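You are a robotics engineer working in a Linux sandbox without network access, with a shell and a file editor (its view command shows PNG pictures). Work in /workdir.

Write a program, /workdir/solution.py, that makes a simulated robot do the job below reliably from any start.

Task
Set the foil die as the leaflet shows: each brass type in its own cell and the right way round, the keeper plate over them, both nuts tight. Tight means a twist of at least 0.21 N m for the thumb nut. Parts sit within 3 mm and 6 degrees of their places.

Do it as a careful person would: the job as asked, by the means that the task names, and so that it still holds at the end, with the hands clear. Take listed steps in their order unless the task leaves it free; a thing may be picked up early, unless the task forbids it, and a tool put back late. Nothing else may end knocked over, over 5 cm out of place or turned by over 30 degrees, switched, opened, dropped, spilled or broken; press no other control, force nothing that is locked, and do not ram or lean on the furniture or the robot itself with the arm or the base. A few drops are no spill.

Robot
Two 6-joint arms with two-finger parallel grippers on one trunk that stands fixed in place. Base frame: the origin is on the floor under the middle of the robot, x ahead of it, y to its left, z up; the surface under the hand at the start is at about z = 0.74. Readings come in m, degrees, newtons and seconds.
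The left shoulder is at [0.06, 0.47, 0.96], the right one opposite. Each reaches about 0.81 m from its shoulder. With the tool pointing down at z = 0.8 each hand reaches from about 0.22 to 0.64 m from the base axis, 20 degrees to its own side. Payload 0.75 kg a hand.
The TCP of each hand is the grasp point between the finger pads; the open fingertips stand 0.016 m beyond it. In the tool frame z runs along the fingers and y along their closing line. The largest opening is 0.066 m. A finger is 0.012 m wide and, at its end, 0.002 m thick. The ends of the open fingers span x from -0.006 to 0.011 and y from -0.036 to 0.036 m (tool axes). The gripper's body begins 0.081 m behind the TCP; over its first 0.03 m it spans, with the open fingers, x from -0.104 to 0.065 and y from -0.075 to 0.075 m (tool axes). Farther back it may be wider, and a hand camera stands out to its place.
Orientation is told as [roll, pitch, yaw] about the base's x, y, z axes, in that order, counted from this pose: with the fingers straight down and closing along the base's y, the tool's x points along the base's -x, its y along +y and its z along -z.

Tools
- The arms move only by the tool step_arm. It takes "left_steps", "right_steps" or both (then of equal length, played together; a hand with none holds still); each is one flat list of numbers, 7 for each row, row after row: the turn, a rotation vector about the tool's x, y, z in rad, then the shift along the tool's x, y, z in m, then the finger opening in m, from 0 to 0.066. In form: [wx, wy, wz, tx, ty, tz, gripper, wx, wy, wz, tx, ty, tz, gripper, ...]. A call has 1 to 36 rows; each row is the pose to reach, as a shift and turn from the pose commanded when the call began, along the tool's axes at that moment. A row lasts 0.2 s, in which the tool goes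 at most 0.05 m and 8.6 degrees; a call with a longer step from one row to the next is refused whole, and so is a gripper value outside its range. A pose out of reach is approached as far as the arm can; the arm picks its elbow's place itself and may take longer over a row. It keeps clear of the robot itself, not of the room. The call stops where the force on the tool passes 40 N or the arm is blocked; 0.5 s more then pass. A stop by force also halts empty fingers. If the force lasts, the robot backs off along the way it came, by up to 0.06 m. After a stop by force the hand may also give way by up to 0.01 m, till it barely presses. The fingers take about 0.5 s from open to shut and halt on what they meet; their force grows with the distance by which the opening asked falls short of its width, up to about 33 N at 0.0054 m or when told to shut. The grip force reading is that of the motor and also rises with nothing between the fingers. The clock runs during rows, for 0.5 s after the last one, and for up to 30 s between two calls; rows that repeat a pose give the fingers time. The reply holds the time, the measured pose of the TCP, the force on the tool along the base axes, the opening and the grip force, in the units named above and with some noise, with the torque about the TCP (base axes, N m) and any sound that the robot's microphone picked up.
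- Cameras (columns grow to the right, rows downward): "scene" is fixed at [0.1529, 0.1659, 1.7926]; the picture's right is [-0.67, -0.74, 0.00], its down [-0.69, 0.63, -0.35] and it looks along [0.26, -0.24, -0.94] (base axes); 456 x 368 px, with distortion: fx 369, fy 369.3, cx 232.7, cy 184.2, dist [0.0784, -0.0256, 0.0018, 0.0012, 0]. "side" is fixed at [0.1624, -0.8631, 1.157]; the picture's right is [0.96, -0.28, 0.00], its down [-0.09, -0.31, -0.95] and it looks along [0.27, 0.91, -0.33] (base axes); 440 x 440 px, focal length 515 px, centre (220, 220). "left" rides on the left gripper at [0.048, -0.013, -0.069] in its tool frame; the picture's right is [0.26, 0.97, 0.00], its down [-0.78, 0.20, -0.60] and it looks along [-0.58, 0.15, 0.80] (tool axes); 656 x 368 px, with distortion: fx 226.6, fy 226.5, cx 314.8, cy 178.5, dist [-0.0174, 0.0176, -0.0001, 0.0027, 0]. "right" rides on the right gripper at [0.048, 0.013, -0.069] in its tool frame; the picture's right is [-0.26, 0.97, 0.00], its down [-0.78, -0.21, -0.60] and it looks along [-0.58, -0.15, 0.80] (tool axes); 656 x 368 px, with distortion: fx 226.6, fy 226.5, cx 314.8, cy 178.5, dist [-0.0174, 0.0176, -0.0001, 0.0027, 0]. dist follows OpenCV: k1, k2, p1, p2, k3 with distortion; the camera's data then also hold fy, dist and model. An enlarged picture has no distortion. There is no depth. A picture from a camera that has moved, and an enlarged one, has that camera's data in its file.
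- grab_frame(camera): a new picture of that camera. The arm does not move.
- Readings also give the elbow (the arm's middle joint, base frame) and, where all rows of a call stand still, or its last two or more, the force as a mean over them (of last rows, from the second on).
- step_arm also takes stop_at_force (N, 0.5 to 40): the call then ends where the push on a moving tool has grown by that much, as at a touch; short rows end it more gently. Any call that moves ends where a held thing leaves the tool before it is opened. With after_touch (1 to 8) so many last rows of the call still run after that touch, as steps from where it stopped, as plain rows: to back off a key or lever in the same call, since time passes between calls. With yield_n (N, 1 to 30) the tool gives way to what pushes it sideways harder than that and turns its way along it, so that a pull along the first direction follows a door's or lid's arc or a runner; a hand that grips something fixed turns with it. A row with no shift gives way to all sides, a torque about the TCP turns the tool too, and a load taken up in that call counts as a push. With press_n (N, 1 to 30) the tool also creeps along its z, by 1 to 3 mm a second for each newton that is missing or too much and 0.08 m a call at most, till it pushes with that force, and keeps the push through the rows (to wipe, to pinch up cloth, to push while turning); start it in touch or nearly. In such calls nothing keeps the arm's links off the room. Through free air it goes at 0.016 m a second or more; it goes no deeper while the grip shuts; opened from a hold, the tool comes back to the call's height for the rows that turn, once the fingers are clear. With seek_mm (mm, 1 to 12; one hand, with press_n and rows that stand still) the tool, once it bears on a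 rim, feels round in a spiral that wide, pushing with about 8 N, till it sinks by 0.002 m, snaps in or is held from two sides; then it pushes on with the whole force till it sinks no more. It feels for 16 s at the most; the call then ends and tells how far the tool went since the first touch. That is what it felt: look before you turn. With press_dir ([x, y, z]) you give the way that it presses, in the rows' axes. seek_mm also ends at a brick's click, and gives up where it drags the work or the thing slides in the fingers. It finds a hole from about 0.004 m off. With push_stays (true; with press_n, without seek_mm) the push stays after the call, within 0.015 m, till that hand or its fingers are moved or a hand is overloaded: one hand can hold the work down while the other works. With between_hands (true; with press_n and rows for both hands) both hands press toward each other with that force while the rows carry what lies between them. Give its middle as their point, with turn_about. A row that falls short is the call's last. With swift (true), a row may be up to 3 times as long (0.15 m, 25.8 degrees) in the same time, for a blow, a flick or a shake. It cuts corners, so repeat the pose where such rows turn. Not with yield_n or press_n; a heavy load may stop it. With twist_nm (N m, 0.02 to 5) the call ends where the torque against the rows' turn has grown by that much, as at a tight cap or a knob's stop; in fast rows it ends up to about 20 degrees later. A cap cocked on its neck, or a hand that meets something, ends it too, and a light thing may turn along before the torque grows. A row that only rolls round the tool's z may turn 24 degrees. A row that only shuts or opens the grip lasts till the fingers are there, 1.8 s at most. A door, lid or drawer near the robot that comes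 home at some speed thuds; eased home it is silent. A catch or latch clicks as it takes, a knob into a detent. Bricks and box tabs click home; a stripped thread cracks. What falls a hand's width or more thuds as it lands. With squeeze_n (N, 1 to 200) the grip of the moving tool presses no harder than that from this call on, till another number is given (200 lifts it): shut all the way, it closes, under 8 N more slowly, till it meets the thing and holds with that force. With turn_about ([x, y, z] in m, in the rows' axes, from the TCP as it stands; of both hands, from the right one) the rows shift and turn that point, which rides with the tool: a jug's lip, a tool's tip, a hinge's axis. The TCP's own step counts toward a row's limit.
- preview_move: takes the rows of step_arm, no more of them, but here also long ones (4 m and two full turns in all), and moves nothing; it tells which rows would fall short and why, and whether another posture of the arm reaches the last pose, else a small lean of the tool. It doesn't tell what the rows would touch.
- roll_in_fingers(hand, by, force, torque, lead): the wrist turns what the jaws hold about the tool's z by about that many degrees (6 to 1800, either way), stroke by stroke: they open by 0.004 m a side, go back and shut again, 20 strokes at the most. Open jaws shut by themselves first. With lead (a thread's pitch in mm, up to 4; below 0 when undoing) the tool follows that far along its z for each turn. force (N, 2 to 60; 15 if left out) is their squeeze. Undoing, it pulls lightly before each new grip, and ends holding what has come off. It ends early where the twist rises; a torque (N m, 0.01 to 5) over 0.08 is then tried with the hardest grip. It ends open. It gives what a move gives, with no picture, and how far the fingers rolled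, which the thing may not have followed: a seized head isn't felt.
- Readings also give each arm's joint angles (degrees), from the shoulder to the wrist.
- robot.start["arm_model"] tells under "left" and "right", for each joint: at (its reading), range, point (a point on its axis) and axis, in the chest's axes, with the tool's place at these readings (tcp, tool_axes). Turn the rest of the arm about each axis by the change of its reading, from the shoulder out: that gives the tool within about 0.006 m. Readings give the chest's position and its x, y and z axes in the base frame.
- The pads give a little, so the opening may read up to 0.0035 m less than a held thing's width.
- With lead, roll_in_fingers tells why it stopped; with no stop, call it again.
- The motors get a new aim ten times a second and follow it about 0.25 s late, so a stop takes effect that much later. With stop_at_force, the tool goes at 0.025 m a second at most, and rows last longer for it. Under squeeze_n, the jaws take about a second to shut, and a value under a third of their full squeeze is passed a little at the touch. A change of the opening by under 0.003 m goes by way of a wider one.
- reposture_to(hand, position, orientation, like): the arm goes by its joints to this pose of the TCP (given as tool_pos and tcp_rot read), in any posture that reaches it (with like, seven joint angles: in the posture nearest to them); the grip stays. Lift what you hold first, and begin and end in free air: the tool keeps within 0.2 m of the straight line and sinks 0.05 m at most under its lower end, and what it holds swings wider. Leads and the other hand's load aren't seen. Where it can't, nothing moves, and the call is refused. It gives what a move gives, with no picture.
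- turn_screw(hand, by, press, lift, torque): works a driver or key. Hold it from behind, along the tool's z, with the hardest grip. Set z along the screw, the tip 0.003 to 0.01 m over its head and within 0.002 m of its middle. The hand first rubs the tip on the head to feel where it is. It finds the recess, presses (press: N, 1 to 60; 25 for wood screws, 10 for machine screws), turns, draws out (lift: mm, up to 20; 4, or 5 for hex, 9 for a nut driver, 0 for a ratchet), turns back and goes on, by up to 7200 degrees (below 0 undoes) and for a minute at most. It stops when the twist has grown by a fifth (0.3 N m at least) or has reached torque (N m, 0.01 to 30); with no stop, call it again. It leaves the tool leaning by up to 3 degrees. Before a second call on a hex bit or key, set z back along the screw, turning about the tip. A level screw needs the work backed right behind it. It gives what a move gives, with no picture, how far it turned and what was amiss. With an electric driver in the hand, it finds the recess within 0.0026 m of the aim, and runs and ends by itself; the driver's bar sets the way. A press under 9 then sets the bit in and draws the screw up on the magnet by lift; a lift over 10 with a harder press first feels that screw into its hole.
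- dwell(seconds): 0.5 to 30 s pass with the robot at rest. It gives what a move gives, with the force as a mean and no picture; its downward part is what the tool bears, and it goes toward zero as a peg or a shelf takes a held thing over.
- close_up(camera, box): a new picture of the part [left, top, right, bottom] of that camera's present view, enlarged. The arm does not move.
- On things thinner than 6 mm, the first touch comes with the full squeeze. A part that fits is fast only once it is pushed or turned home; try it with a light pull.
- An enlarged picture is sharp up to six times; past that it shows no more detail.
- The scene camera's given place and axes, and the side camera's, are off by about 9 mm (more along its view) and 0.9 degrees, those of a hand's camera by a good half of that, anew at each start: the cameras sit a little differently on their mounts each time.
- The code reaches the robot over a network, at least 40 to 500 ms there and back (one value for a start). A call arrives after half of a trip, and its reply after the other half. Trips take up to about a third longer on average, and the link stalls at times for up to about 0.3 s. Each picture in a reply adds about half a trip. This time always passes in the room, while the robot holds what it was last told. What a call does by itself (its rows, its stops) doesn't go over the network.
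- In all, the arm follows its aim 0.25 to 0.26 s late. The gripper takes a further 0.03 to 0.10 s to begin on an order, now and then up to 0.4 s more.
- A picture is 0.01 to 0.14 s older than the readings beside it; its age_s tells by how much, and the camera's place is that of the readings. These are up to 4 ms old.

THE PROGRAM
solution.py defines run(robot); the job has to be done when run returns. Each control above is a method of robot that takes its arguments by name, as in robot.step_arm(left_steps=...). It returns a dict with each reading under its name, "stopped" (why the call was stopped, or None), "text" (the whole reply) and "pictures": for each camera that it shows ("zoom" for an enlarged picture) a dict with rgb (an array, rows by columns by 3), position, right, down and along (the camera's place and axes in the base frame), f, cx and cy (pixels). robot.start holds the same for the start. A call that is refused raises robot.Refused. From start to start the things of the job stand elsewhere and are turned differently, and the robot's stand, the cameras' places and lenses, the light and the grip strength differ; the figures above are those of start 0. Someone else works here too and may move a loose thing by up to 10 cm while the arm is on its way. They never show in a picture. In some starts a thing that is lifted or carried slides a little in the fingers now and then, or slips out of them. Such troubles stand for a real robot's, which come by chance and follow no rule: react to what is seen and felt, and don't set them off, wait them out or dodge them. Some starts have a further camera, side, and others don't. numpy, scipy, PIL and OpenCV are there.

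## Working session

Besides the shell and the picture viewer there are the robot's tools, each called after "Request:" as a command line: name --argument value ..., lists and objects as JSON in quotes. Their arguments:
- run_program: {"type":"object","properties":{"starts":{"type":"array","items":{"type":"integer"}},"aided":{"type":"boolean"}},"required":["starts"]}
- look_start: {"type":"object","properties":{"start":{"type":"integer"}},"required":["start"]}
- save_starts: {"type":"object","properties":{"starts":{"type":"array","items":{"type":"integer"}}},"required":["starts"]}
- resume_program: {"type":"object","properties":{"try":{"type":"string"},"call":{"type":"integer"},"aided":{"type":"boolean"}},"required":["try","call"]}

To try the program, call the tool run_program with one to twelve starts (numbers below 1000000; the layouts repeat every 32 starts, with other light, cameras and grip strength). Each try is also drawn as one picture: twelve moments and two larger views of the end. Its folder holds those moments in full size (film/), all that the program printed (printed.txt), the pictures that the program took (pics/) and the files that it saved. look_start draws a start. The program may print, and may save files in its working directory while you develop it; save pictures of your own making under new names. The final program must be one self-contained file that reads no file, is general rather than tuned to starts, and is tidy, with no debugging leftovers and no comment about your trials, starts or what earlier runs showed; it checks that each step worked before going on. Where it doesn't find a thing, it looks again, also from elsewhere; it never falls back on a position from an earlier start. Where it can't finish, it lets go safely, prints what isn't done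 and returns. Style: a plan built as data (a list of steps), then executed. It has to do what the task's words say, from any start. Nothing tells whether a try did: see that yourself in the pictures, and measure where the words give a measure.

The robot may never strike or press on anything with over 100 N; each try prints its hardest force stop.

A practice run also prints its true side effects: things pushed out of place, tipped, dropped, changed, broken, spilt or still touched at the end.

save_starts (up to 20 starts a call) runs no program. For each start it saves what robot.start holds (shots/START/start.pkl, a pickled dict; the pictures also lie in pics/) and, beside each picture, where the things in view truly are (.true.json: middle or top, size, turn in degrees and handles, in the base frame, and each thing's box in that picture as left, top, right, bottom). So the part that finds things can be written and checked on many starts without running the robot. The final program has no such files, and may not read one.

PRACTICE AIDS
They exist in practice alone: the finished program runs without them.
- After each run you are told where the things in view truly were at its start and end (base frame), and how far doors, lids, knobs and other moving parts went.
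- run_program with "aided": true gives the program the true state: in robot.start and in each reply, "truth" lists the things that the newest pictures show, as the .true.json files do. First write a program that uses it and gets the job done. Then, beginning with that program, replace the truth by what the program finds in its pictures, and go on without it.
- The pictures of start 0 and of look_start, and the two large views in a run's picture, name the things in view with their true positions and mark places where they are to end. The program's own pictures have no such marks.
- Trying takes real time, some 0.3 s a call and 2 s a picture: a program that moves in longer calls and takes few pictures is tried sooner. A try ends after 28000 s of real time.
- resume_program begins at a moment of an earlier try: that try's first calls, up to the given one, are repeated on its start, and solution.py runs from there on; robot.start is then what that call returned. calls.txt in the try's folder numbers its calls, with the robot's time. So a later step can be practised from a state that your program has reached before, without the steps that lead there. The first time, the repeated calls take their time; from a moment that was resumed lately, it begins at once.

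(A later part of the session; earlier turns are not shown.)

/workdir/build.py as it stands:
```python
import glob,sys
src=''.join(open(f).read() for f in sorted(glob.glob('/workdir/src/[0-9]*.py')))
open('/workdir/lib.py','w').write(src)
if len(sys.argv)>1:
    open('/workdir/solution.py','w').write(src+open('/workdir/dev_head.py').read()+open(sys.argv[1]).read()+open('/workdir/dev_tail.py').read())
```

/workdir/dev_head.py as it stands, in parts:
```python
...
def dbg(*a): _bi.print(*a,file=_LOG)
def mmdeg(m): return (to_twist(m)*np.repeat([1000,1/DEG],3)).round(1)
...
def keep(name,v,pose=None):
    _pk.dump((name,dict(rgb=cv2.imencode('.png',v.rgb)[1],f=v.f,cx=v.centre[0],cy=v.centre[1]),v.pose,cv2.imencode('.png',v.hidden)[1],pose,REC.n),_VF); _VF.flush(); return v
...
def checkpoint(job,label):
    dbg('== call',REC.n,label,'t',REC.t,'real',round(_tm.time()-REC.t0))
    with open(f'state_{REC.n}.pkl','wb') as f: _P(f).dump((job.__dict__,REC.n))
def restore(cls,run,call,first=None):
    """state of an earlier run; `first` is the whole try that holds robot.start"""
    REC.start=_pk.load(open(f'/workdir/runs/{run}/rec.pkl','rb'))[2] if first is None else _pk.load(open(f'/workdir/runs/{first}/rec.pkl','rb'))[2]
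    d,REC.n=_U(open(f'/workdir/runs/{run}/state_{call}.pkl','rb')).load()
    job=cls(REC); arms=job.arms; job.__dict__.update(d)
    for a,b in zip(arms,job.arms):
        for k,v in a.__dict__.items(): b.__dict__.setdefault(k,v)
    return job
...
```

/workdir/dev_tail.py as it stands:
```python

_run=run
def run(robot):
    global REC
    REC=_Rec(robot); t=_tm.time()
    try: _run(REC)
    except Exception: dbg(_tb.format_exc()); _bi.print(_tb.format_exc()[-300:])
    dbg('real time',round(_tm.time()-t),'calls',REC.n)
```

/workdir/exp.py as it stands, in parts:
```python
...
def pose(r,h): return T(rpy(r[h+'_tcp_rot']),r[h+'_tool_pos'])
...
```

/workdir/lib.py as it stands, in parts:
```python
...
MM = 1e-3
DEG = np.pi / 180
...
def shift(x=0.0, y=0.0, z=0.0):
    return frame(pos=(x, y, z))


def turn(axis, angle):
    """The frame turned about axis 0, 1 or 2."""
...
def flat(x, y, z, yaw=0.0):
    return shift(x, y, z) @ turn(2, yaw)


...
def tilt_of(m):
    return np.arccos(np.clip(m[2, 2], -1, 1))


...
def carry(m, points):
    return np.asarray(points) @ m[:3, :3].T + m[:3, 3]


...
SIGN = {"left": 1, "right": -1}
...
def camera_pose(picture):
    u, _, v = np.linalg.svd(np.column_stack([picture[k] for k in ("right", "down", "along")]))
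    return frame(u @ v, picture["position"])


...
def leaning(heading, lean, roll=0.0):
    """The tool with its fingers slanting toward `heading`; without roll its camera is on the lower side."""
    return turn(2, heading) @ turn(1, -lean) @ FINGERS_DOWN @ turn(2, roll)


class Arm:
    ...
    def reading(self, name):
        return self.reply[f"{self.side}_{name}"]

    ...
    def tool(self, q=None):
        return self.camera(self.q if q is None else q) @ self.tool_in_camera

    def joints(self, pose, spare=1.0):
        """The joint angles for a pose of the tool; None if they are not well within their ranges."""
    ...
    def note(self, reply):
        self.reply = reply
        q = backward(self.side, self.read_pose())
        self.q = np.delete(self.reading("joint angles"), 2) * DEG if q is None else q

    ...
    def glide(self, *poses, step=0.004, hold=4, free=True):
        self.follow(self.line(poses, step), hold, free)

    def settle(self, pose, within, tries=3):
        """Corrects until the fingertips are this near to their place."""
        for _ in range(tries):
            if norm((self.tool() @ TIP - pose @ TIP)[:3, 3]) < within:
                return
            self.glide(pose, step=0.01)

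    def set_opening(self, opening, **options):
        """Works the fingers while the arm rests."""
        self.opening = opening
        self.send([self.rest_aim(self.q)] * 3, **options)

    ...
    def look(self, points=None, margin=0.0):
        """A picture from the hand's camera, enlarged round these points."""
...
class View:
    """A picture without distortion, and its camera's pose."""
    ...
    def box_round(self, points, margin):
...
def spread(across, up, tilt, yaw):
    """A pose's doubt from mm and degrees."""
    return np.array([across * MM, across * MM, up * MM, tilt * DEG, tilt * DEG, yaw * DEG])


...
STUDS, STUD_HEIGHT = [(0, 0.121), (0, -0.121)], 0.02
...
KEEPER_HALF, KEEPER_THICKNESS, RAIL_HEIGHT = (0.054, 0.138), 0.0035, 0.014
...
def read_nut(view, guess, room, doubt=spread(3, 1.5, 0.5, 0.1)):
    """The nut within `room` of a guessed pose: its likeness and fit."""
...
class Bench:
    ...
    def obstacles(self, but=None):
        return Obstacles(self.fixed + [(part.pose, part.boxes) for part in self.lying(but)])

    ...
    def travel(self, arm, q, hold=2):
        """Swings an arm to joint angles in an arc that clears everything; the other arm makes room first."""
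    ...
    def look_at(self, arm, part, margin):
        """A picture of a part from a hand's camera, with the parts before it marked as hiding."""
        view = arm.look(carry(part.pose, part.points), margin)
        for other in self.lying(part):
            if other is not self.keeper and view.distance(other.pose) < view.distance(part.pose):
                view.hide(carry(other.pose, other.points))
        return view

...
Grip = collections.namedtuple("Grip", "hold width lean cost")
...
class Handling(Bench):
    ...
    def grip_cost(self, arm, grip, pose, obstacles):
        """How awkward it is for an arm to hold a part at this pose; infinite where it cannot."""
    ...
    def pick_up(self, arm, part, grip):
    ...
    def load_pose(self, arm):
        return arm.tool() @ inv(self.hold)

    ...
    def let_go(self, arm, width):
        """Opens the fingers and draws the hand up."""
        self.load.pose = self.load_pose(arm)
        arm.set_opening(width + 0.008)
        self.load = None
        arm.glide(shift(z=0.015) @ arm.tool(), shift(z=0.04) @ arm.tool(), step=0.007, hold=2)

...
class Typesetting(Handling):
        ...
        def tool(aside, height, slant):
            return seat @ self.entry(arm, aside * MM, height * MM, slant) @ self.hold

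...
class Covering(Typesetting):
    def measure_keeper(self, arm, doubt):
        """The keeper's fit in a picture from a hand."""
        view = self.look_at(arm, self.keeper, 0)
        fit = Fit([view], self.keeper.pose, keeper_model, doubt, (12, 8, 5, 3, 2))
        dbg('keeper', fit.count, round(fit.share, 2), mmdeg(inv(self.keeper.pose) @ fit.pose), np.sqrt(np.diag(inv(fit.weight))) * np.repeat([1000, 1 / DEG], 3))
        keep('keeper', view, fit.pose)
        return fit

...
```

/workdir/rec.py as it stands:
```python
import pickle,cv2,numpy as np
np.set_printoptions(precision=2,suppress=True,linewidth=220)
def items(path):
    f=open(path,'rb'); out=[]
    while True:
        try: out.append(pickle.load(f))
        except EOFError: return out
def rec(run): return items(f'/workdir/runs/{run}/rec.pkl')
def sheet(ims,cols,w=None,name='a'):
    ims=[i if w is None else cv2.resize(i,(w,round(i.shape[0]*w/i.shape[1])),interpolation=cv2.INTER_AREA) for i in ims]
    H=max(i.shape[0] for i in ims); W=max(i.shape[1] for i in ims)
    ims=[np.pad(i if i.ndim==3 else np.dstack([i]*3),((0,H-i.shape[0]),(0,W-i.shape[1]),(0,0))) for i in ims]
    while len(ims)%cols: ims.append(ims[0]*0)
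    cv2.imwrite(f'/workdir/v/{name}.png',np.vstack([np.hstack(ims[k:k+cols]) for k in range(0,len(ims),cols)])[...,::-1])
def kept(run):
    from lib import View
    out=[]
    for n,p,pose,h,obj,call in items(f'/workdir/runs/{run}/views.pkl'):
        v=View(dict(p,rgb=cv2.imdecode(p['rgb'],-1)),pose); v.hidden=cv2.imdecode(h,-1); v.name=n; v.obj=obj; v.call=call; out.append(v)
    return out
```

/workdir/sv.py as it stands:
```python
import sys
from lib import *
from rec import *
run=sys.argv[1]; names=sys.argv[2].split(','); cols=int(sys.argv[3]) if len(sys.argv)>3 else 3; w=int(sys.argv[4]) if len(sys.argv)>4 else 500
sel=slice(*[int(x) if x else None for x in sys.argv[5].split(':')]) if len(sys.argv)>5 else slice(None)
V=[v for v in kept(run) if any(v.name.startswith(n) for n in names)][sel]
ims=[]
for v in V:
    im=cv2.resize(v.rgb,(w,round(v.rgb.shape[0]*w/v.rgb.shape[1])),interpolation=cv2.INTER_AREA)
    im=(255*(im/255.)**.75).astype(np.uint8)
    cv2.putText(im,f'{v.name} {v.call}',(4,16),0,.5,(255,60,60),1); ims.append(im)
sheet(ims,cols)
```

View /workdir/v/a.png

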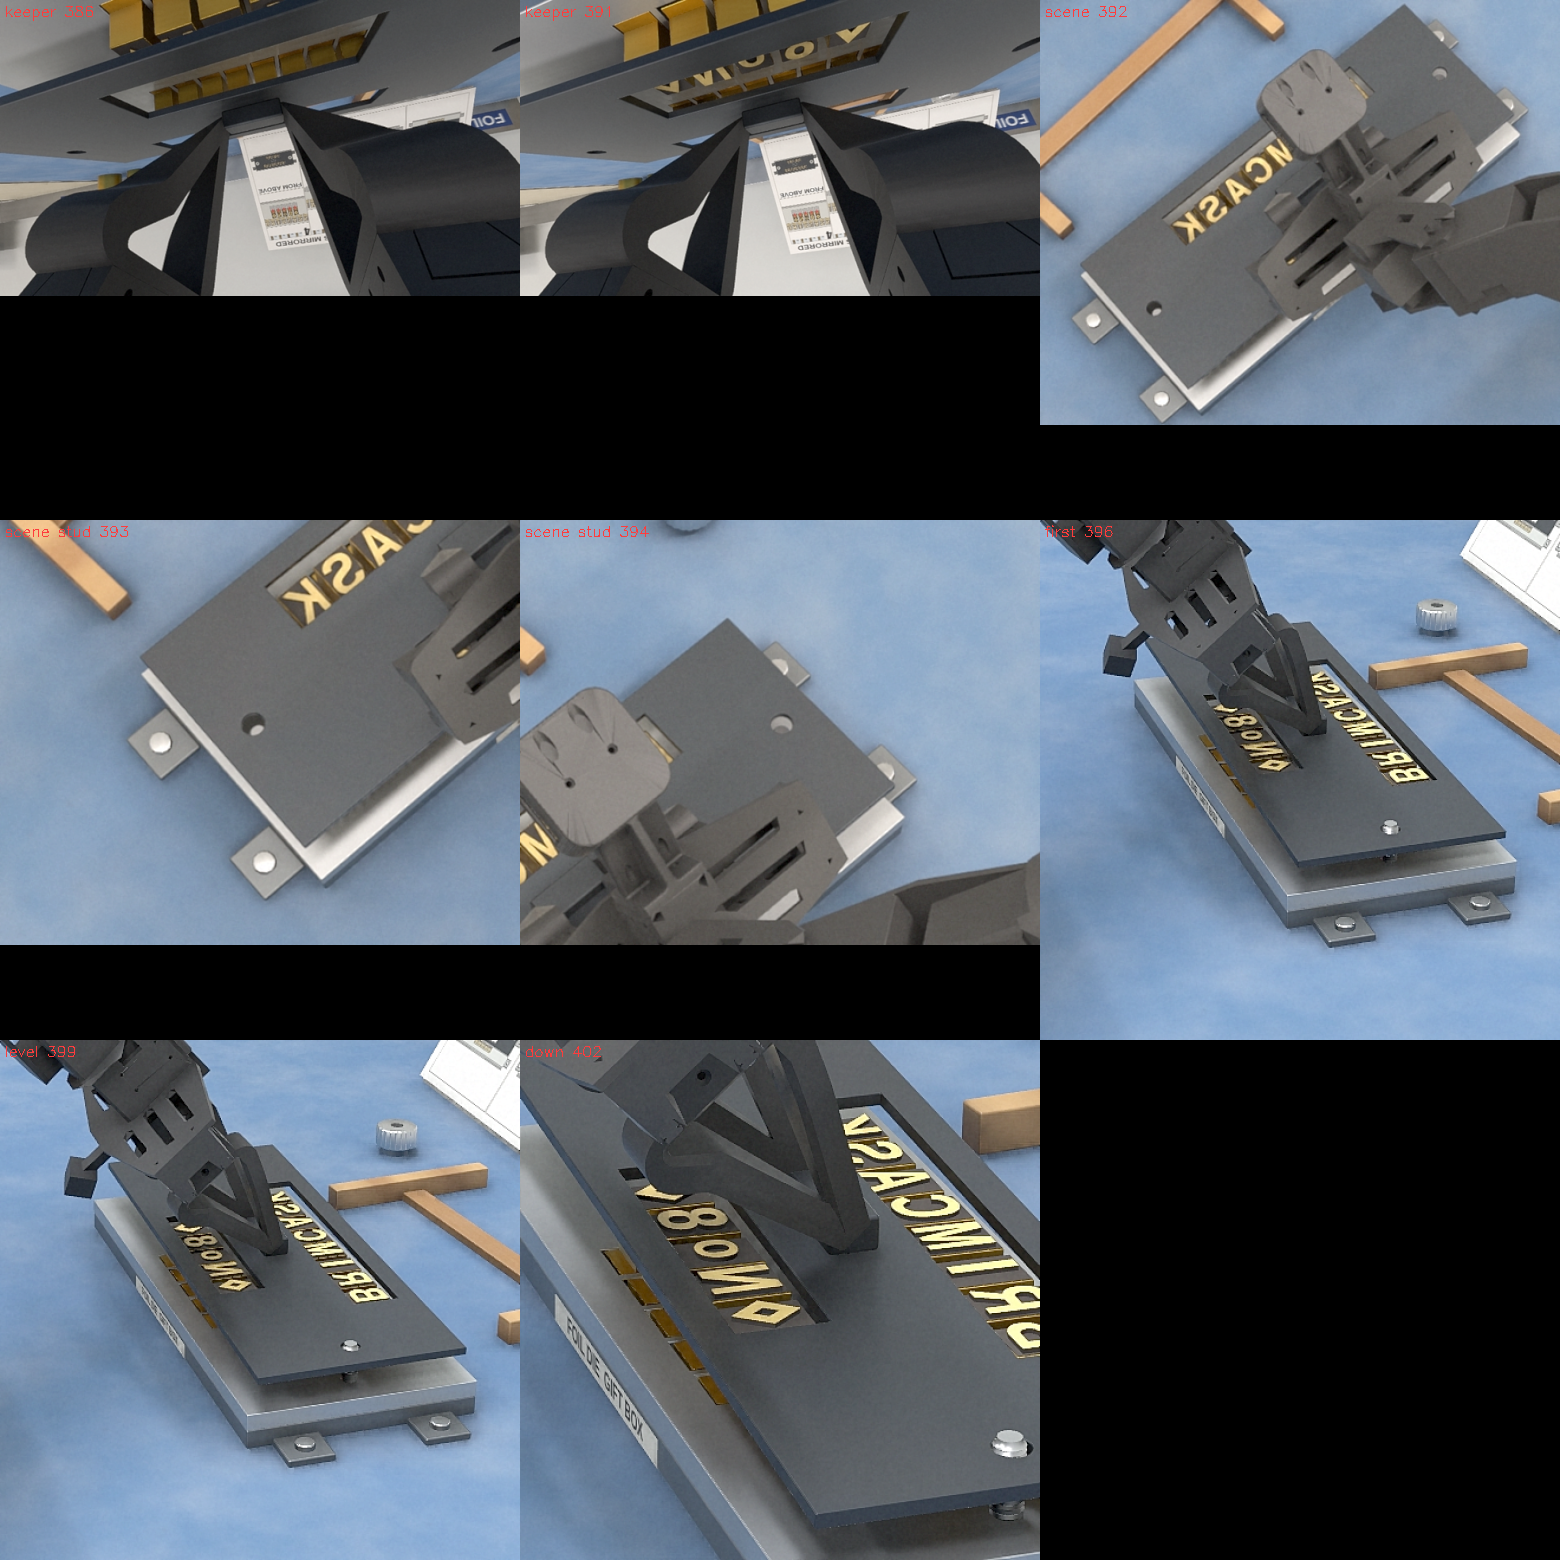

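```bash
cd /workdir && cat > e8.py <<'EOF'
def side_look(name,points,margin):
    p=REC.start['pictures']['side']; pose=camera_pose(p)
    keep(name,View(REC.close_up(camera='side',box=View(p,pose).box_round(points,margin))['pictures']['zoom'],pose))
def run(robot):
    job=restore(Covering,'016_start0',394,first='013_start0')
    arm=job.arms[1]; part=job.keeper
    top0=job.die@shift(z=KEEPER_THICKNESS+STUD_HEIGHT)
    sg=SIGN[arm.side]
    def log(n):
        K=inv(top0)@job.load_pose(arm); dbg(n,mmdeg(K),carry(K,(0,sg*.121,0))*1000-(0,sg*121,0),carry(K,(0,-sg*.121,0))*1000+(0,sg*121,0),arm.reading('contact_force'))
    for ex,ey,eyaw in [(0,0,0),(0,0,.6),(0,0,-.6),(2,0,0),(-2,0,0),(0,2,0),(0,-2,0),(1.5,1.5,.5),(-1.5,-1.5,-.5),(0,0,0)]:
        top=top0@flat(ex*MM,ey*MM,0,eyaw*DEG)
        dbg('--- error',ex,ey,eyaw)
        def P(x,y,z,tilt=0,yaw=0):
            return top@shift(x*MM,y*MM+sg*.121,z*MM)@turn(2,yaw*DEG)@turn(0,-sg*tilt*DEG)@shift(y=-sg*.121)@job.hold
        arm.glide(P(0,0,4,2.5),step=.003)
        arm.glide(P(0,0,-4,2.5),*[P(3*np.cos(a),3*np.sin(a),-4,2.5) for a in np.arange(0,9)*np.pi/4],P(0,0,-4,2.5),step=.003,free=False,hold=2); log('spiral')
        arm.glide(P(0,0,-5,1,-sg*1.2),P(0,0,-6,0,-sg*1.2),P(0,0,-7,0,sg*2),P(0,0,-8,0,-sg*3),P(0,0,-9,0,0),step=.0012,free=False,hold=2); log('sweep ')
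        arm.glide(P(0,0,-14),step=.002,free=False); log('down  ')
        if (ex,ey,eyaw)==(0,0,0): side_look('down',job.die[:3,3],.03)
        arm.glide(P(0,0,14),step=.003,free=False); log('up    ')
        part.pose=job.load_pose(arm)
        fit=job.measure_keeper(arm, spread(2, 2, 2, 1))
        if fit.share>.4: job.hold=inv(fit.pose)@arm.tool()
    top=top0
    arm.glide(P(0,0,4,2.5),step=.003)
    arm.glide(P(0,0,-4,2.5),*[P(3*np.cos(a),3*np.sin(a),-4,2.5) for a in np.arange(0,9)*np.pi/4],P(0,0,-4,2.5),step=.003,free=False,hold=2); log('spiral')
    arm.glide(P(0,0,-5,1,-sg*1.2),P(0,0,-6,0,-sg*1.2),P(0,0,-7,0,sg*2),P(0,0,-8,0,-sg*3),P(0,0,-9,0,0),step=.0012,free=False,hold=2); log('sweep ')
    arm.glide(P(0,0,-16),step=.002,free=False); log('down  ')
    checkpoint(job,'down')
    if (inv(top)@job.load_pose(arm))[2,3]<-.01:
        arm.weight=0
        job.let_go(arm,.032)
        part.pose=job.die@shift(z=KEEPER_THICKNESS)
        job.measure_keeper(arm, spread(2, 4, 2, 1))
        side_look('end',job.die[:3,3],.1)
        checkpoint(job,'laid')
EOF
python3 build.py e8.py
```

```text
(no output)
```

Request:
resume_program --try "016_start0" --call 394

```text
start 0: the program ran to its end; ended at 1282 s after 70 calls; force stops 0; side effects: none; picture: runs/017_start0/film.png
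truly, at the start (base frame, m): letter b type middle [0.372, -0.122, 0.754], turned -167.0 degrees; letter r type middle [0.516, 0.156, 0.754], turned 156.0 degrees; letter i type middle [0.562, 0.253, 0.754], turned -106.0 degrees; letter m type middle [0.24, -0.216, 0.754], turned -161.0 degrees; letter c type middle [0.341, 0.047, 0.754], turned 51.0 degrees; letter a type middle [0.393, -0.324, 0.754], turned -10.0 degrees; letter s type middle [0.477, 0.31, 0.754], turned -162.0 degrees; letter k type middle [0.523, -0.333, 0.754], turned 62.0 degrees; diamond type middle [0.411, 0.233, 0.754], turned -119.0 degrees; letter n type middle [0.484, -0.246, 0.754], turned -14.0 degrees; letter o type middle [0.481, 0.218, 0.754], turned -81.0 degrees; figure eight type middle [0.466, -0.298, 0.754], turned -99.0 degrees; diamond type middle [0.577, 0.205, 0.754], turned -85.0 degrees; keeper plate middle [0.633, -0.018, 0.761], turned -85.0 degrees; thumb nut middle [0.651, 0.158, 0.75], turned -102.0 degrees; thumb nut middle [0.601, -0.228, 0.75], turned -83.0 degrees
truly, at the end (base frame, m): letter b type middle [0.506, -0.12, 0.764], turned -90.0 degrees; letter r type middle [0.506, -0.1, 0.764], turned -90.0 degrees; letter i type middle [0.506, -0.08, 0.764], turned -90.0 degrees; letter m type middle [0.506, -0.06, 0.764], turned -90.0 degrees; letter c type middle [0.506, -0.04, 0.764], turned -90.0 degrees; letter a type middle [0.506, -0.02, 0.764], turned -90.0 degrees; letter s type middle [0.506, 0.0, 0.764], turned -89.0 degrees; letter k type middle [0.506, 0.02, 0.764], turned -89.0 degrees; diamond type middle [0.444, -0.01, 0.764], turned -89.0 degrees; letter n type middle [0.444, -0.07, 0.764], turned 90.0 degrees; letter o type middle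 [0.444, -0.05, 0.764], turned -90.0 degrees; figure eight type middle [0.444, -0.031, 0.764], turned -90.0 degrees; diamond type middle [0.444, -0.09, 0.764], turned -90.0 degrees; keeper plate middle [0.476, -0.049, 0.765], turned -90.0 degrees; thumb nut middle [0.651, 0.158, 0.75], turned -102.0 degrees; thumb nut middle [0.601, -0.228, 0.75], turned -83.0 degrees
```

```bash
cd /workdir && cut -c1-130 runs/017_start0/log.txt
```

```text
--- error 0 0 0
spiral [ 0.1 -0.6  1.1  2.6 -0.  -0.1] [-0.2  -0.5  -4.43] [ 0.43 -0.76  6.7 ] [7.4, 10.2, -8.0]
sweep  [ 0.1  0.5 -9.2 -0.3  0.1  0.5] [ 1.15  0.55 -8.48] [-0.93  0.54 -9.93] [-9.2, -13.9, 1.1]
down   [  0.    0.1 -15.2  -0.3  -0.    0.4] [  0.86   0.15 -14.45] [ -0.78   0.14 -15.91] [0.8, 2.4, 1.6]
up     [-1.2 -1.8 10.4 -0.4  0.4 -0.2] [-1.52 -1.79 11.31] [-0.85 -1.8   9.53] [4.8, 6.7, -8.5]
keeper 107 0.53 [-0.1  0.1 -0.2 -0.5  0.4 -0.5] [0.23 0.28 0.13 0.06 0.14 0.14]
--- error 0 0 0.6
spiral [ 1.2 -0.1  4.1  2.  -0.4  1. ] [ 3.33 -0.02 -0.23] [-1.03 -0.22  8.4 ] [8.9, 10.8, -6.0]
sweep  [ 1.3  0.7 -3.5 -0.2 -0.4  1.3] [ 4.11  0.78 -3.03] [-1.55  0.71 -4.04] [-8.5, -13.6, 4.6]
down   [ 1.7  1.4 -4.2 -0.3 -0.6  1.1] [ 4.01  1.4  -3.5 ] [-0.52  1.35 -4.85] [-15.0, -17.7, 12.5]
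up     [-0.3 -0.2 12.9 -0.1 -0.   0.7] [ 1.13 -0.23 13.08] [-1.78 -0.25 12.66] [7.2, 10.7, -9.2]
keeper 65 0.32 [-0.7 -0.3  0.8 -1.4  0.9  0.4] [0.3  0.25 0.16 0.12 0.17 0.2 ]
--- error 0 0 -0.6
spiral [ 1.5 -0.4  1.7  2.4 -0.1 -0.7] [-0.03 -0.24 -3.45] [ 3.07 -0.47  6.76] [9.1, 11.1, -8.6]
sweep  [-0.  -0.  -8.5 -0.3  0.1 -0.4] [-0.89 -0.03 -7.81] [ 0.87 -0.04 -9.16] [-10.0, -13.5, 1.4]
down   [ -0.2  -0.3 -13.7  -0.2   0.   -0.6] [ -1.4   -0.31 -13.18] [  0.93  -0.32 -14.21] [1.8, 3.2, 1.6]
up     [-1.  -1.3 10.8 -0.3  0.3 -0.8] [-2.74 -1.31 11.44] [ 0.67 -1.34 10.06] [5.4, 8.4, -9.5]
keeper 50 0.24 [-1.   0.   0.5  0.1  2.9  1. ] [0.48 0.39 0.24 0.13 0.25 0.25]
--- error 2 0 0
spiral [ 3.9 -0.1  5.   2.3 -0.4  0.1] [ 4.23 -0.    0.27] [ 3.64 -0.19  9.8 ] [8.1, 11.7, -7.1]
sweep  [ 2.4  1.3 -2.2 -0.3 -0.5  0.5] [ 3.39  1.28 -1.56] [ 1.37  1.27 -2.93] [-13.7, -17.6, 8.5]
down   [ 3.2  1.2 -2.9 -0.4 -0.7  0.4] [ 4.03  1.24 -2.04] [ 2.31  1.23 -3.73] [-16.7, -17.7, 14.6]
up     [ 1.6 -1.7 11.1 -0.1  0.1 -0.4] [ 0.75 -1.7  11.28] [ 2.47 -1.71 10.84] [5.1, 8.1, -8.8]
keeper 104 0.51 [-0.7 -0.4  0.2 -1.1  1.4  0.6] [0.27 0.44 0.13 0.06 0.15 0.15]
--- error -2 0 0
spiral [-1.3 -0.2  0.9  2.4  0.  -0.2] [-1.66 -0.12 -4.14] [-0.93 -0.33  5.92] [6.6, 9.0, -8.4]
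sweep  [-1.6 -0.3 -7.9 -0.5 -0.2  0.5] [-0.6  -0.32 -6.7 ] [-2.62 -0.34 -9.01] [-4.6, -9.1, 2.4]
down   [ -1.3   0.4 -12.3  -0.2  -0.2   0.2] [ -0.81   0.38 -11.94] [ -1.76   0.38 -12.71] [-6.9, -7.3, 2.9]
up     [-2.5 -1.4 12.3 -0.2  0.2 -0.4] [-3.23 -1.39 12.67] [-1.69 -1.4  11.87] [6.4, 9.0, -8.5]
keeper 102 0.5 [ 0.7  0.3 -0.1  0.6  0.4 -0.4] [0.3  0.4  0.14 0.07 0.15 0.17]
--- error 0 2 0
spiral [ 1.1  0.6  3.4  2.3 -0.1 -0.2] [ 0.74  0.74 -1.47] [1.56 0.55 8.24] [6.1, 8.5, -9.0]
sweep  [ 2.9  5.1  0.4  0.3 -0.7  0.4] [ 3.67  5.12 -0.14] [2.11 5.11 0.93] [-6.2, -11.5, 5.8]
down   [ 3.8  5.5  0.2  0.5 -1.5  0.5] [ 4.82  5.52 -0.7 ] [2.78 5.51 1.19] [-2.4, 1.3, 12.2]
up     [-0.1  1.5 14.8  0.2 -0.1 -0.3] [-0.7   1.45 14.41] [ 0.56  1.45 15.19] [6.5, 10.8, -9.2]
keeper 101 0.48 [-0.9  0.5  0.4 -0.4  2.4  0.5] [0.27 0.27 0.11 0.06 0.13 0.17]
--- error 0 -2 0
spiral [-0.3 -1.   2.1  2.5  0.   0.1] [ 0.04 -0.86 -3.23] [-0.57 -1.1   7.37] [6.1, 9.7, -8.4]
sweep  [-1.4  0.1 -8.7 -0.4 -0.1  0.6] [-0.19  0.06 -7.97] [-2.69  0.05 -9.5 ] [-7.3, -12.9, 1.4]
down   [ -1.3   0.1 -13.6  -0.1   0.    0.4] [ -0.45   0.14 -13.46] [ -2.07   0.13 -13.77] [-2.4, 0.2, 1.0]
up     [-0.7 -2.4 13.3 -0.3  0.1  0.2] [-0.36 -2.42 13.94] [-1.04 -2.42 12.63] [6.1, 9.7, -9.2]
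keeper 116 0.54 [ 0.4 -0.   0.2  0.5  0.3 -0.6] [0.28 0.36 0.13 0.06 0.13 0.16]
--- error 1.5 1.5 0.5
spiral [ 2.1  1.5  3.8  2.  -0.2  1. ] [ 4.28  1.56 -0.43] [-0.12  1.37  8.03] [8.1, 10.9, -6.6]
sweep  [ 4.4  4.1  0.8  0.3 -0.9  0.8] [6.19 4.14 0.25] [2.69 4.11 1.28] [-7.7, -10.4, 7.2]
down   [ 6.1  5.2  0.6  0.3 -1.6  1. ] [ 8.26  5.21 -0.07] [4.01 5.17 1.19] [-4.3, -5.9, 12.9]
up     [ 1.5  0.9 13.2 -0.  -0.2  0.4] [ 2.39  0.89 13.27] [ 0.56  0.89 13.15] [6.9, 10.8, -9.6]
keeper 101 0.48 [-0.6  0.   0.3 -0.2  1.2  0.4] [0.3  0.3  0.11 0.06 0.13 0.19]
--- error -1.5 -1.5 -0.5
spiral [-1.4 -1.2  2.4  2.3  0.1 -0.4] [-2.22 -1.06 -2.51] [-0.64 -1.27  7.37] [6.1, 9.9, -9.0]
sweep  [-1.8 -0.1 -8.2 -0.4 -0.2  0.1] [-1.69 -0.06 -7.42] [-2.   -0.06 -9.07] [-6.1, -9.1, 1.8]
down   [ -1.9  -0.9 -14.7  -0.1   0.2  -0.1] [ -2.19  -0.87 -14.44] [ -1.66  -0.87 -14.88] [-3.5, -3.7, 1.8]
up     [-2.9 -2.6 12.8 -0.4  0.2 -0.4] [-3.78 -2.58 13.7 ] [-1.95 -2.59 11.98] [5.7, 8.6, -9.0]
keeper 116 0.55 [ 1.2  0.  -0.4  0.4 -0.4  0.1] [0.31 0.41 0.12 0.06 0.13 0.2 ]
--- error 0 0 0
spiral [ 0.1  0.1  1.7  2.2 -0.   0. ] [ 0.11  0.23 -2.98] [0.1  0.04 6.44] [7.0, 10.7, -9.6]
sweep  [-0.8  1.  -9.1 -0.5 -0.1  0.4] [-0.01  1.01 -8.01] [ -1.54   1.   -10.14] [-9.0, -13.7, 2.7]
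down   [ -0.9  -0.2 -14.6  -0.4  -0.1   0.2] [ -0.43  -0.23 -13.79] [ -1.34  -0.24 -15.32] [0.7, 3.6, 0.6]
up     [-1.9 -1.5 12.2 -0.5  0.2 -0.1] [-2.15 -1.52 13.35] [-1.56 -1.53 11.14] [5.0, 8.8, -9.2]
keeper 108 0.5 [-0.1  0.4  0.3 -0.   1.4 -0.5] [0.32 0.37 0.11 0.06 0.13 0.21]
spiral [-0.3 -1.2  0.4  2.2  0.   0.1] [-0.18 -1.15 -4.29] [-0.49 -1.33  5.04] [7.1, 13.1, -8.8]
sweep  [-0.9  0.9 -8.3 -0.1  0.   0.4] [-0.05  0.86 -8.18] [-1.81  0.86 -8.46] [-8.5, -13.2, 2.7]
down   [  0.2   1.1 -14.3  -0.3   0.    0.2] [  0.66   1.07 -13.72] [ -0.16   1.07 -14.83] [-9.4, -9.3, 5.6]
== call 460 down t 1277.4 real 277
keeper 66 0.38 [-0.2  0.4  0.8  0.2  0.2  0.2] [0.63 1.54 0.27 0.27 0.45 0.56]
== call 464 laid t 1281.5 real 284
real time 284 calls 464
```

```bash
cd /workdir && cat >> dev_head.py <<'EOF'
def side_look(name,points,margin):
    if 'side' not in REC.start['pictures']: return
    p=REC.start['pictures']['side']; pose=camera_pose(p)
    keep(name,View(REC.close_up(camera='side',box=View(p,pose).box_round(points,margin))['pictures']['zoom'],pose))
EOF
cat > e9.py <<'EOF'
def run(robot):
    job=restore(Covering,'017_start0',464,first='013_start0')
    job.keeper.done=True
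    arm=job.arms[1]
    nut=min(job.nuts,key=lambda n:n.pose[1,3])
    AX=shift(0.001,0,0.016)
    def hold(lean,heading): return shift(z=0.008) @ leaning(heading * DEG, lean * DEG) @ inv(AX)
    nut.pose=flat(*nut.pose[:3,3])
    g=next(g for g in [Grip(hold(l,24),.028,l*DEG,0) for l in (0,4,8,12)] if job.grip_cost(arm,g,nut.pose,job.obstacles(nut))<9)
    dbg('lean',g.lean/DEG)
    job.pick_up(arm,nut,g)
    top=job.die@shift(*STUDS[1],STUD_HEIGHT)
    # yaw of the nut that puts the wrist at the start of its stroke
    opts=[(y,arm.joints(top@shift(z=.03)@turn(2,y*DEG)@job.hold)) for y in range(-180,180,10)]
    dbg([(y,round(q[5]/DEG)) for y,q in opts if q is not None])
    y0=min((o for o in opts if o[1] is not None),key=lambda o:o[1][5])[0]
    job.travel(arm,arm.joints(top@shift(z=.03)@turn(2,y0*DEG)@job.hold))
    nut.pose=job.load_pose(arm)
    view=job.look_at(arm,nut,.004)
    score,fit=read_nut(view,nut.pose,.005,spread(2,2,3,.1)); keep('hold',view,fit.pose)
    dbg('hold',score,fit.count,fit.share,mmdeg(inv(nut.pose)@fit.pose),np.sqrt(np.diag(inv(fit.weight)))*np.repeat([1000,1/DEG],3))
    job.hold=inv(fit.pose)@arm.tool()
    view=arm.look(top[:3,3],.025); keep('stud',view,top)
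    def P(z,yaw=0,x=0,y=0): return top@shift(x*MM,y*MM,z*MM)@turn(2,(y0+yaw)*DEG)@job.hold
    def log(n):
        K=inv(top)@job.load_pose(arm); dbg(n,K[:3,3]*1000,'tilt',round(tilt_of(K)/DEG,1),'q6',round(arm.q[5]/DEG,1),round((arm.aim-arm.q)[5]/DEG,2),arm.reading('contact_force'),'tz',round(float(np.dot(arm.reading('torque'),arm.tool()[:3,2])),3),arm.reading('opening'))
    arm.glide(P(3),step=.004); arm.settle(P(3),.0007); log('above')
    side_look('above',top[:3,3],.01)
    checkpoint(job,'above')
    arm.glide(P(-4),step=.0015,free=False); log('down')
    side_look('down',top[:3,3],.01)
    for k in range(1,7):
        arm.glide(P(-4-k*.17,-50*k),step=.015,free=False,hold=2); log('turn')
    side_look('turned',top[:3,3],.01)
    checkpoint(job,'turned')
    arm.set_opening(.038); log('open')
    side_look('open',top[:3,3],.01)
    checkpoint(job,'open')
EOF
python3 build.py e9.py
```

```text
(no output)
```

Request:
resume_program --try "017_start0" --call 464

```text
start 0: the program ran to its end; ended at 1344 s after 26 calls; force stops 0; side effects: none; picture: runs/018_start0/film.png
truly, at the start (base frame, m): letter b type middle [0.372, -0.122, 0.754], turned -167.0 degrees; letter r type middle [0.516, 0.156, 0.754], turned 156.0 degrees; letter i type middle [0.562, 0.253, 0.754], turned -106.0 degrees; letter m type middle [0.24, -0.216, 0.754], turned -161.0 degrees; letter c type middle [0.341, 0.047, 0.754], turned 51.0 degrees; letter a type middle [0.393, -0.324, 0.754], turned -10.0 degrees; letter s type middle [0.477, 0.31, 0.754], turned -162.0 degrees; letter k type middle [0.523, -0.333, 0.754], turned 62.0 degrees; diamond type middle [0.411, 0.233, 0.754], turned -119.0 degrees; letter n type middle [0.484, -0.246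, 0.754], turned -14.0 degrees; letter o type middle [0.481, 0.218, 0.754], turned -81.0 degrees; figure eight type middle [0.466, -0.298, 0.754], turned -99.0 degrees; diamond type middle [0.577, 0.205, 0.754], turned -85.0 degrees; keeper plate middle [0.633, -0.018, 0.761], turned -85.0 degrees; thumb nut middle [0.651, 0.158, 0.75], turned -102.0 degrees; thumb nut middle [0.601, -0.228, 0.75], turned -83.0 degrees
truly, at the end (base frame, m): letter b type middle [0.506, -0.12, 0.764], turned -90.0 degrees; letter r type middle [0.506, -0.1, 0.764], turned -90.0 degrees; letter i type middle [0.506, -0.08, 0.764], turned -90.0 degrees; letter m type middle [0.506, -0.06, 0.764], turned -90.0 degrees; letter c type middle [0.506, -0.04, 0.764], turned -90.0 degrees; letter a type middle [0.506, -0.02, 0.764], turned -90.0 degrees; letter s type middle [0.506, 0.0, 0.764], turned -89.0 degrees; letter k type middle [0.506, 0.02, 0.764], turned -89.0 degrees; diamond type middle [0.444, -0.01, 0.764], turned -89.0 degrees; letter n type middle [0.444, -0.07, 0.764], turned 90.0 degrees; letter o type middle [0.444, -0.05, 0.764], turned -90.0 degrees; figure eight type middle [0.444, -0.031, 0.764], turned -90.0 degrees; diamond type middle [0.444, -0.09, 0.764], turned -90.0 degrees; keeper plate middle [0.476, -0.049, 0.765], turned -90.0 degrees; thumb nut middle [0.651, 0.158, 0.75], turned -102.0 degrees; thumb nut middle [0.475, -0.171, 0.78], turned 157.0 degrees
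```

```bash
cd /workdir && cut -c1-330 runs/018_start0/log.txt; python3 sv.py 018_start0 hold,stud,above,down,turned,open 3 500
```

```text
lean 0.0
refind nut 0.92 59 0.82 [ 1.3 -0.6  0.2  0.   0.  -0. ]
at grip [-0.5 -0.1  1.2  0.1  0.1 -0. ]
gripped 0.0263 32.8
[(-180, -166), (-150, 164), (-140, 154), (-130, 144), (-120, 134), (-110, 124), (-100, 114), (-90, 104), (-80, 93), (-70, 83), (-60, 73), (-50, 63), (-40, 53), (-30, 43), (-20, 33), (-10, 23), (0, 13), (10, 3), (20, -7), (30, -17), (40, -27), (50, -37), (60, -47), (70, -57), (80, -67), (90, -77), (100, -87), (110, -96), (120, -1
hold 0.8573951125144958 61 0.9242424242424242 [-0.6  0.4 -0.3  0.3  0.3 -0. ] [0.31 0.17 0.27 0.48 0.5  0.1 ]
above [ 0.11 -0.23  2.43] tilt 0.1 q6 -166.8 0.04 [3.1, 1.0, -1.3] tz 0.031 0.0263
== call 479 above t 1321.4 real 46
down [-0.59 -0.17 -4.85] tilt 0.3 q6 -166.8 0.05 [1.9, 2.0, 2.9] tz 0.022 0.0263
turn [ 0.51 -0.61 -4.18] tilt 0.2 q6 -116.9 -0.09 [-8.0, -6.8, -3.0] tz -0.051 0.0263
turn [ 0.18 -0.61 -4.23] tilt 0.2 q6 -66.9 -0.11 [5.8, 3.8, 0.5] tz 0.011 0.0263
turn [-0.07 -0.13 -4.57] tilt 0.1 q6 -17.3 0.32 [3.6, 1.6, -0.3] tz -0.02 0.0263
turn [-0.37  0.16 -4.3 ] tilt 0.1 q6 33.1 0.1 [12.4, 9.8, -4.2] tz -0.002 0.0263
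turn [ 0.11  0.23 -3.77] tilt 0.0 q6 83.6 -0.22 [-7.9, -6.8, -3.3] tz -0.007 0.0263
turn [ 0.42  0.37 -4.03] tilt 0.1 q6 133.2 0.17 [8.4, 5.9, -1.4] tz -0.041 0.0263
== call 488 turned t 1341.5 real 72
open [ 0.43  0.07 -4.03] tilt 0.1 q6 133.5 -0.48 [1.7, 1.5, -1.3] tz 0.009 0.0382
== call 490 open t 1343.2 real 74
real time 74 calls 490
```

View /workdir/v/a.png

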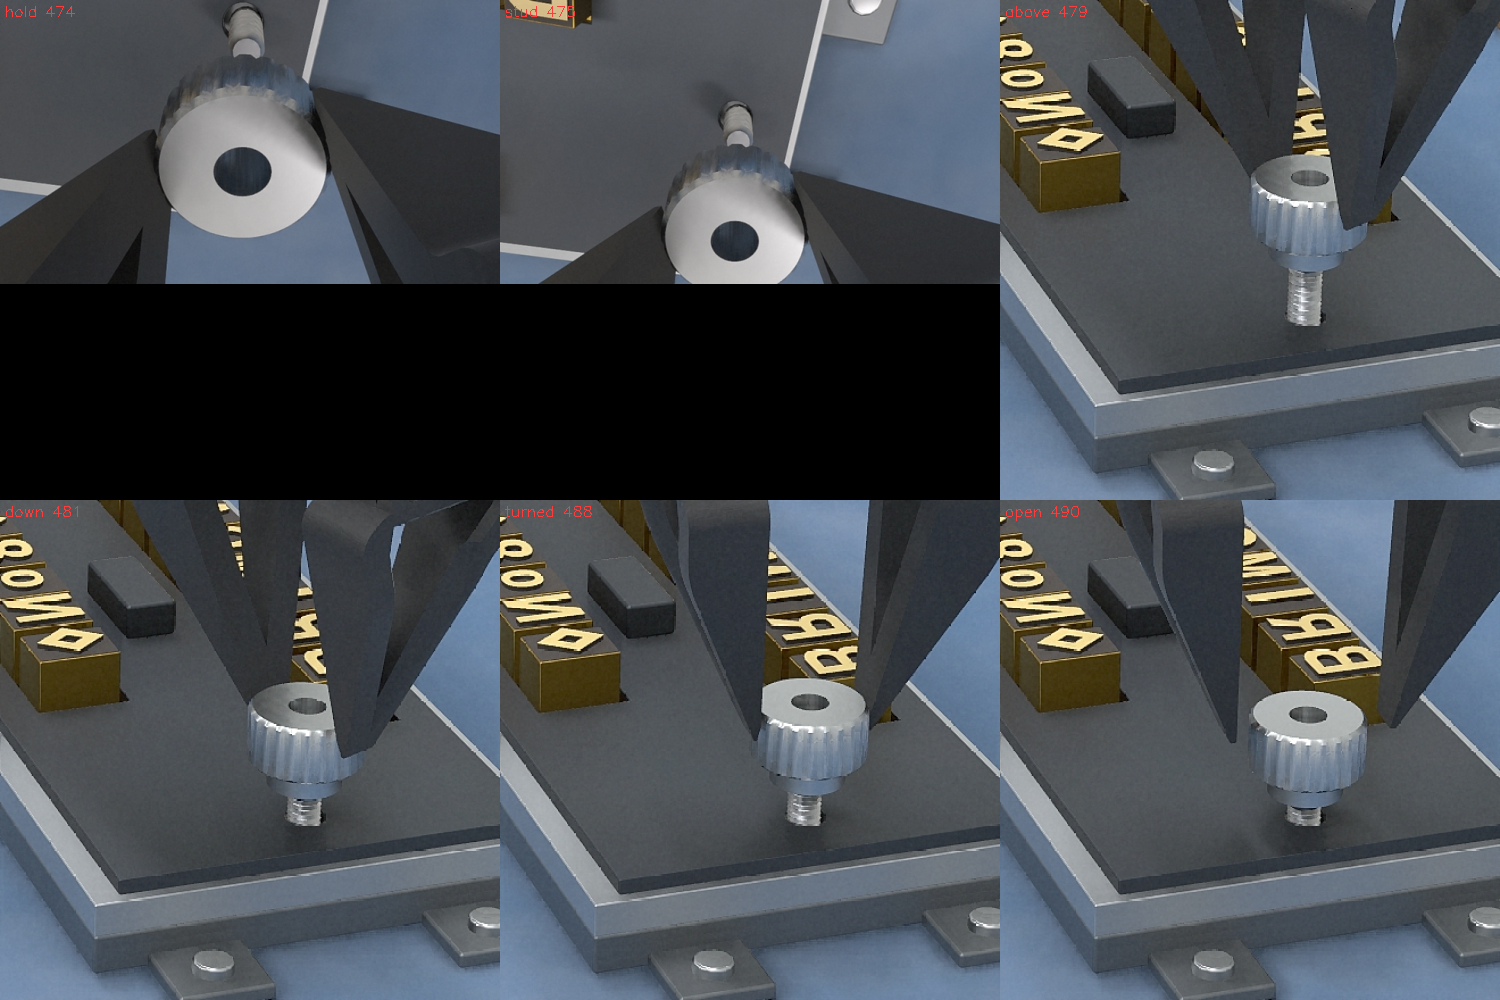

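```bash
cd /workdir && cat > e10.py <<'EOF'
def run(robot):
    job=restore(Covering,'018_start0',490,first='013_start0')
    arm=job.arms[1]; nut=job.load; job.load=None
    top=job.die@shift(*STUDS[1],STUD_HEIGHT)
    AX=shift(0.0,0,0.016)
    H=shift(z=0.008) @ leaning(24 * DEG, 0) @ inv(AX)
    def P(z,yaw): return top@shift(z=z*MM)@turn(2,yaw*DEG)@H
    def log(n):
        K=inv(top)@arm.tool()@inv(H); dbg(n,K[:3,3]*1000,'tilt',round(tilt_of(K)/DEG,1),'q6',round(arm.q[5]/DEG,1),arm.reading('contact_force'),'tz',round(float(np.dot(arm.reading('torque'),arm.tool()[:3,2])),3),arm.reading('opening'),REC.t)
    def see(n):
        view=arm.look(carry(top,(0,0,.005)),.02)
        score,fit=read_nut(view,top@shift(z=-.01),.008,spread(.5,6,.5,.1)); keep(n,view,fit.pose)
        dbg('   nut',round(score,2),fit.count,round(fit.share,2),mmdeg(inv(top)@fit.pose))
    arm.glide(P(-6,-60),P(-7.4,13),step=.015); log('ready'); see('ready')
    for k in range(6):
        arm.note(robot.roll_in_fingers(hand=arm.side,by=720,lead=1.25,torque=.3))
        dbg([l for l in arm.reply['text'].split('\n') if not l.startswith(('left_','right_','chest','time'))], arm.reply['stopped'], [k for k in arm.reply if not k.startswith(('left_','right_','chest'))])
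        log('rolled'); see('rolled'); side_look('side',top[:3,3],.01)
        checkpoint(job,'rolled')
EOF
python3 build.py e10.py
```

```text
(no output)
```

Request:
resume_program --try "018_start0" --call 490

```text
start 0: the program ran to its end; ended at 1569 s after 20 calls; force stops 0; side effects: fd nut is still touched; picture: runs/019_start0/film.png
truly, at the start (base frame, m): letter b type middle [0.372, -0.122, 0.754], turned -167.0 degrees; letter r type middle [0.516, 0.156, 0.754], turned 156.0 degrees; letter i type middle [0.562, 0.253, 0.754], turned -106.0 degrees; letter m type middle [0.24, -0.216, 0.754], turned -161.0 degrees; letter c type middle [0.341, 0.047, 0.754], turned 51.0 degrees; letter a type middle [0.393, -0.324, 0.754], turned -10.0 degrees; letter s type middle [0.477, 0.31, 0.754], turned -162.0 degrees; letter k type middle [0.523, -0.333, 0.754], turned 62.0 degrees; diamond type middle [0.411, 0.233, 0.754], turned -119.0 degrees; letter n type middle [0.484, -0.246, 0.754], turned -14.0 degrees; letter o type middle [0.481, 0.218, 0.754], turned -81.0 degrees; figure eight type middle [0.466, -0.298, 0.754], turned -99.0 degrees; diamond type middle [0.577, 0.205, 0.754], turned -85.0 degrees; keeper plate middle [0.633, -0.018, 0.761], turned -85.0 degrees; thumb nut middle [0.651, 0.158, 0.75], turned -102.0 degrees; thumb nut middle [0.601, -0.228, 0.75], turned -83.0 degrees
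truly, at the end (base frame, m): letter b type middle [0.506, -0.12, 0.764], turned -90.0 degrees; letter r type middle [0.506, -0.1, 0.764], turned -90.0 degrees; letter i type middle [0.506, -0.08, 0.764], turned -90.0 degrees; letter m type middle [0.506, -0.06, 0.764], turned -90.0 degrees; letter c type middle [0.506, -0.04, 0.764], turned -90.0 degrees; letter a type middle [0.506, -0.02, 0.764], turned -90.0 degrees; letter s type middle [0.506, 0.0, 0.764], turned -89.0 degrees; letter k type middle [0.506, 0.02, 0.764], turned -89.0 degrees; diamond type middle [0.444, -0.01, 0.764], turned -89.0 degrees; letter n type middle [0.444, -0.07, 0.764], turned 90.0 degrees; letter o type middle [0.444, -0.05, 0.764], turned -90.0 degrees; figure eight type middle [0.444, -0.031, 0.764], turned -90.0 degrees; diamond type middle [0.444, -0.09, 0.764], turned -90.0 degrees; keeper plate middle [0.476, -0.051, 0.765], turned -90.0 degrees; thumb nut middle [0.651, 0.158, 0.75], turned -102.0 degrees; thumb nut middle [0.475, -0.171, 0.778], turned 96.0 degrees
```

```bash
cd /workdir && cut -c1-600 runs/019_start0/log.txt; python3 sv.py 019_start0 side 6 260
```

```text
ready [-0.13  0.56 -7.83] tilt 0.1 q6 0.0 [1.7, 1.8, -0.7] tz 0.06 0.0382 1349.4
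   nut 0.84 48 0.67 [ 0.1  0.  -7.9  0.2 -0.7  0. ]
  #493 STOPPED roll_in_fingers the force on the tool changed by as much as was asked; the commanded pose is now the measured one
['stopped: the force on the tool changed by as much as was asked; the commanded pose is now the measured one', 'fingers rolled: 150.0', 'strokes: 2'] the force on the tool changed by as much as was asked; the commanded pose is now the measured one ['stopped', 'text', 'time', 'fingers rolled', 'strokes', 'pictures']
rolled [ -3.83  -1.79 -20.46] tilt 1.4 q6 35.4 [-0.7, -0.7, -3.0] tz 0.007 0.0644 1389.0
   nut 0.74 55 0.76 [-0.1 -0.2 -8.1 -0.1 -0.5 -0. ]
== call 495 rolled t 1389.0 real 36
  #496 STOPPED roll_in_fingers the arm has no room for the strokes
['fingers rolled: 123.0', 'strokes: 5', 'stopped: the arm has no room for the strokes'] the arm has no room for the strokes ['stopped', 'text', 'time', 'fingers rolled', 'strokes', 'pictures']
rolled [  1.36   2.48 -23.33] tilt 1.6 q6 165.1 [5.7, 3.7, 1.3] tz -0.023 0.0244 1420.6
   nut 0.58 48 0.76 [-0.5 -0.5 -9.  -0.4  0.5  0. ]
== call 498 rolled t 1420.6 real 71
  #499 STOPPED roll_in_fingers the force on the tool changed by as much as was asked; the commanded pose is now the measured one
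['stopped: the force on the tool changed by as much as was asked; the commanded pose is now the measured one', 'fingers rolled: 0.0', 'strokes: 0'] the force on the tool changed by as much as was asked; the commanded pose is now the measured one ['stopped', 'text', 'time', 'fingers rolled', 'strokes', 'pictures']
rolled [ -1.33  -0.21 -20.09] tilt 3.0 q6 55.2 [-2.5, -2.2, -2.4] tz 0.001 0.066 1455.7
   nut 0.81 54 0.75 [-0.2 -0.3 -8.7 -0.3 -0.3 -0. ]
== call 501 rolled t 1455.7 real 98
  #502 STOPPED roll_in_fingers the arm has no room for the strokes
['fingers rolled: 103.0', 'strokes: 5', 'stopped: the arm has no room for the strokes'] the arm has no room for the strokes ['stopped', 'text', 'time', 'fingers rolled', 'strokes', 'pictures']
rolled [ -1.63   0.45 -21.26] tilt 3.8 q6 175.3 [4.1, 4.6, 1.3] tz -0.016 0.0256 1488.4
   nut 0.74 43 0.69 [-0.1 -0.5 -9.2 -0.1  0.3  0. ]
== call 504 rolled t 1488.4 real 132
  #505 STOPPED roll_in_fingers the force on the tool changed by as much as was asked; the commanded pose is now the measured one
['stopped: the force on the tool changed by as much as was asked; the commanded pose is now the measured one', 'fingers rolled: 17.0', 'strokes: 1'] the force on the tool changed by as much as was asked; the commanded pose is now the measured one ['stopped', 'text', 'time', 'fingers rolled', 'strokes', 'pictures']
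rolled [  0.21   0.68 -22.15] tilt 4.0 q6 95.7 [2.3, 2.4, 1.3] tz -0.021 0.0659 1533.9
   nut 0.81 49 0.68 [-0.1 -0.1 -9.  -0.4  0.   0. ]
== call 507 rolled t 1533.9 real 173
  #508 STOPPED roll_in_fingers the arm has no room for the strokes
['fingers rolled: 63.0', 'strokes: 4', 'stopped: the arm has no room for the strokes'] the arm has no room for the strokes ['stopped', 'text', 'time', 'fingers rolled', 'strokes', 'pictures']
rolled [ -3.56  -1.19 -20.77] tilt 4.8 q6 166.9 [-7.3, -4.7, 0.3] tz -0.015 0.0257 1567.8
   nut 0.65 41 0.68 [-0.2 -0.2 -9.4 -0.1  0.2 -0. ]
== call 510 rolled t 1567.8 real 215
real time 215 calls 510
```

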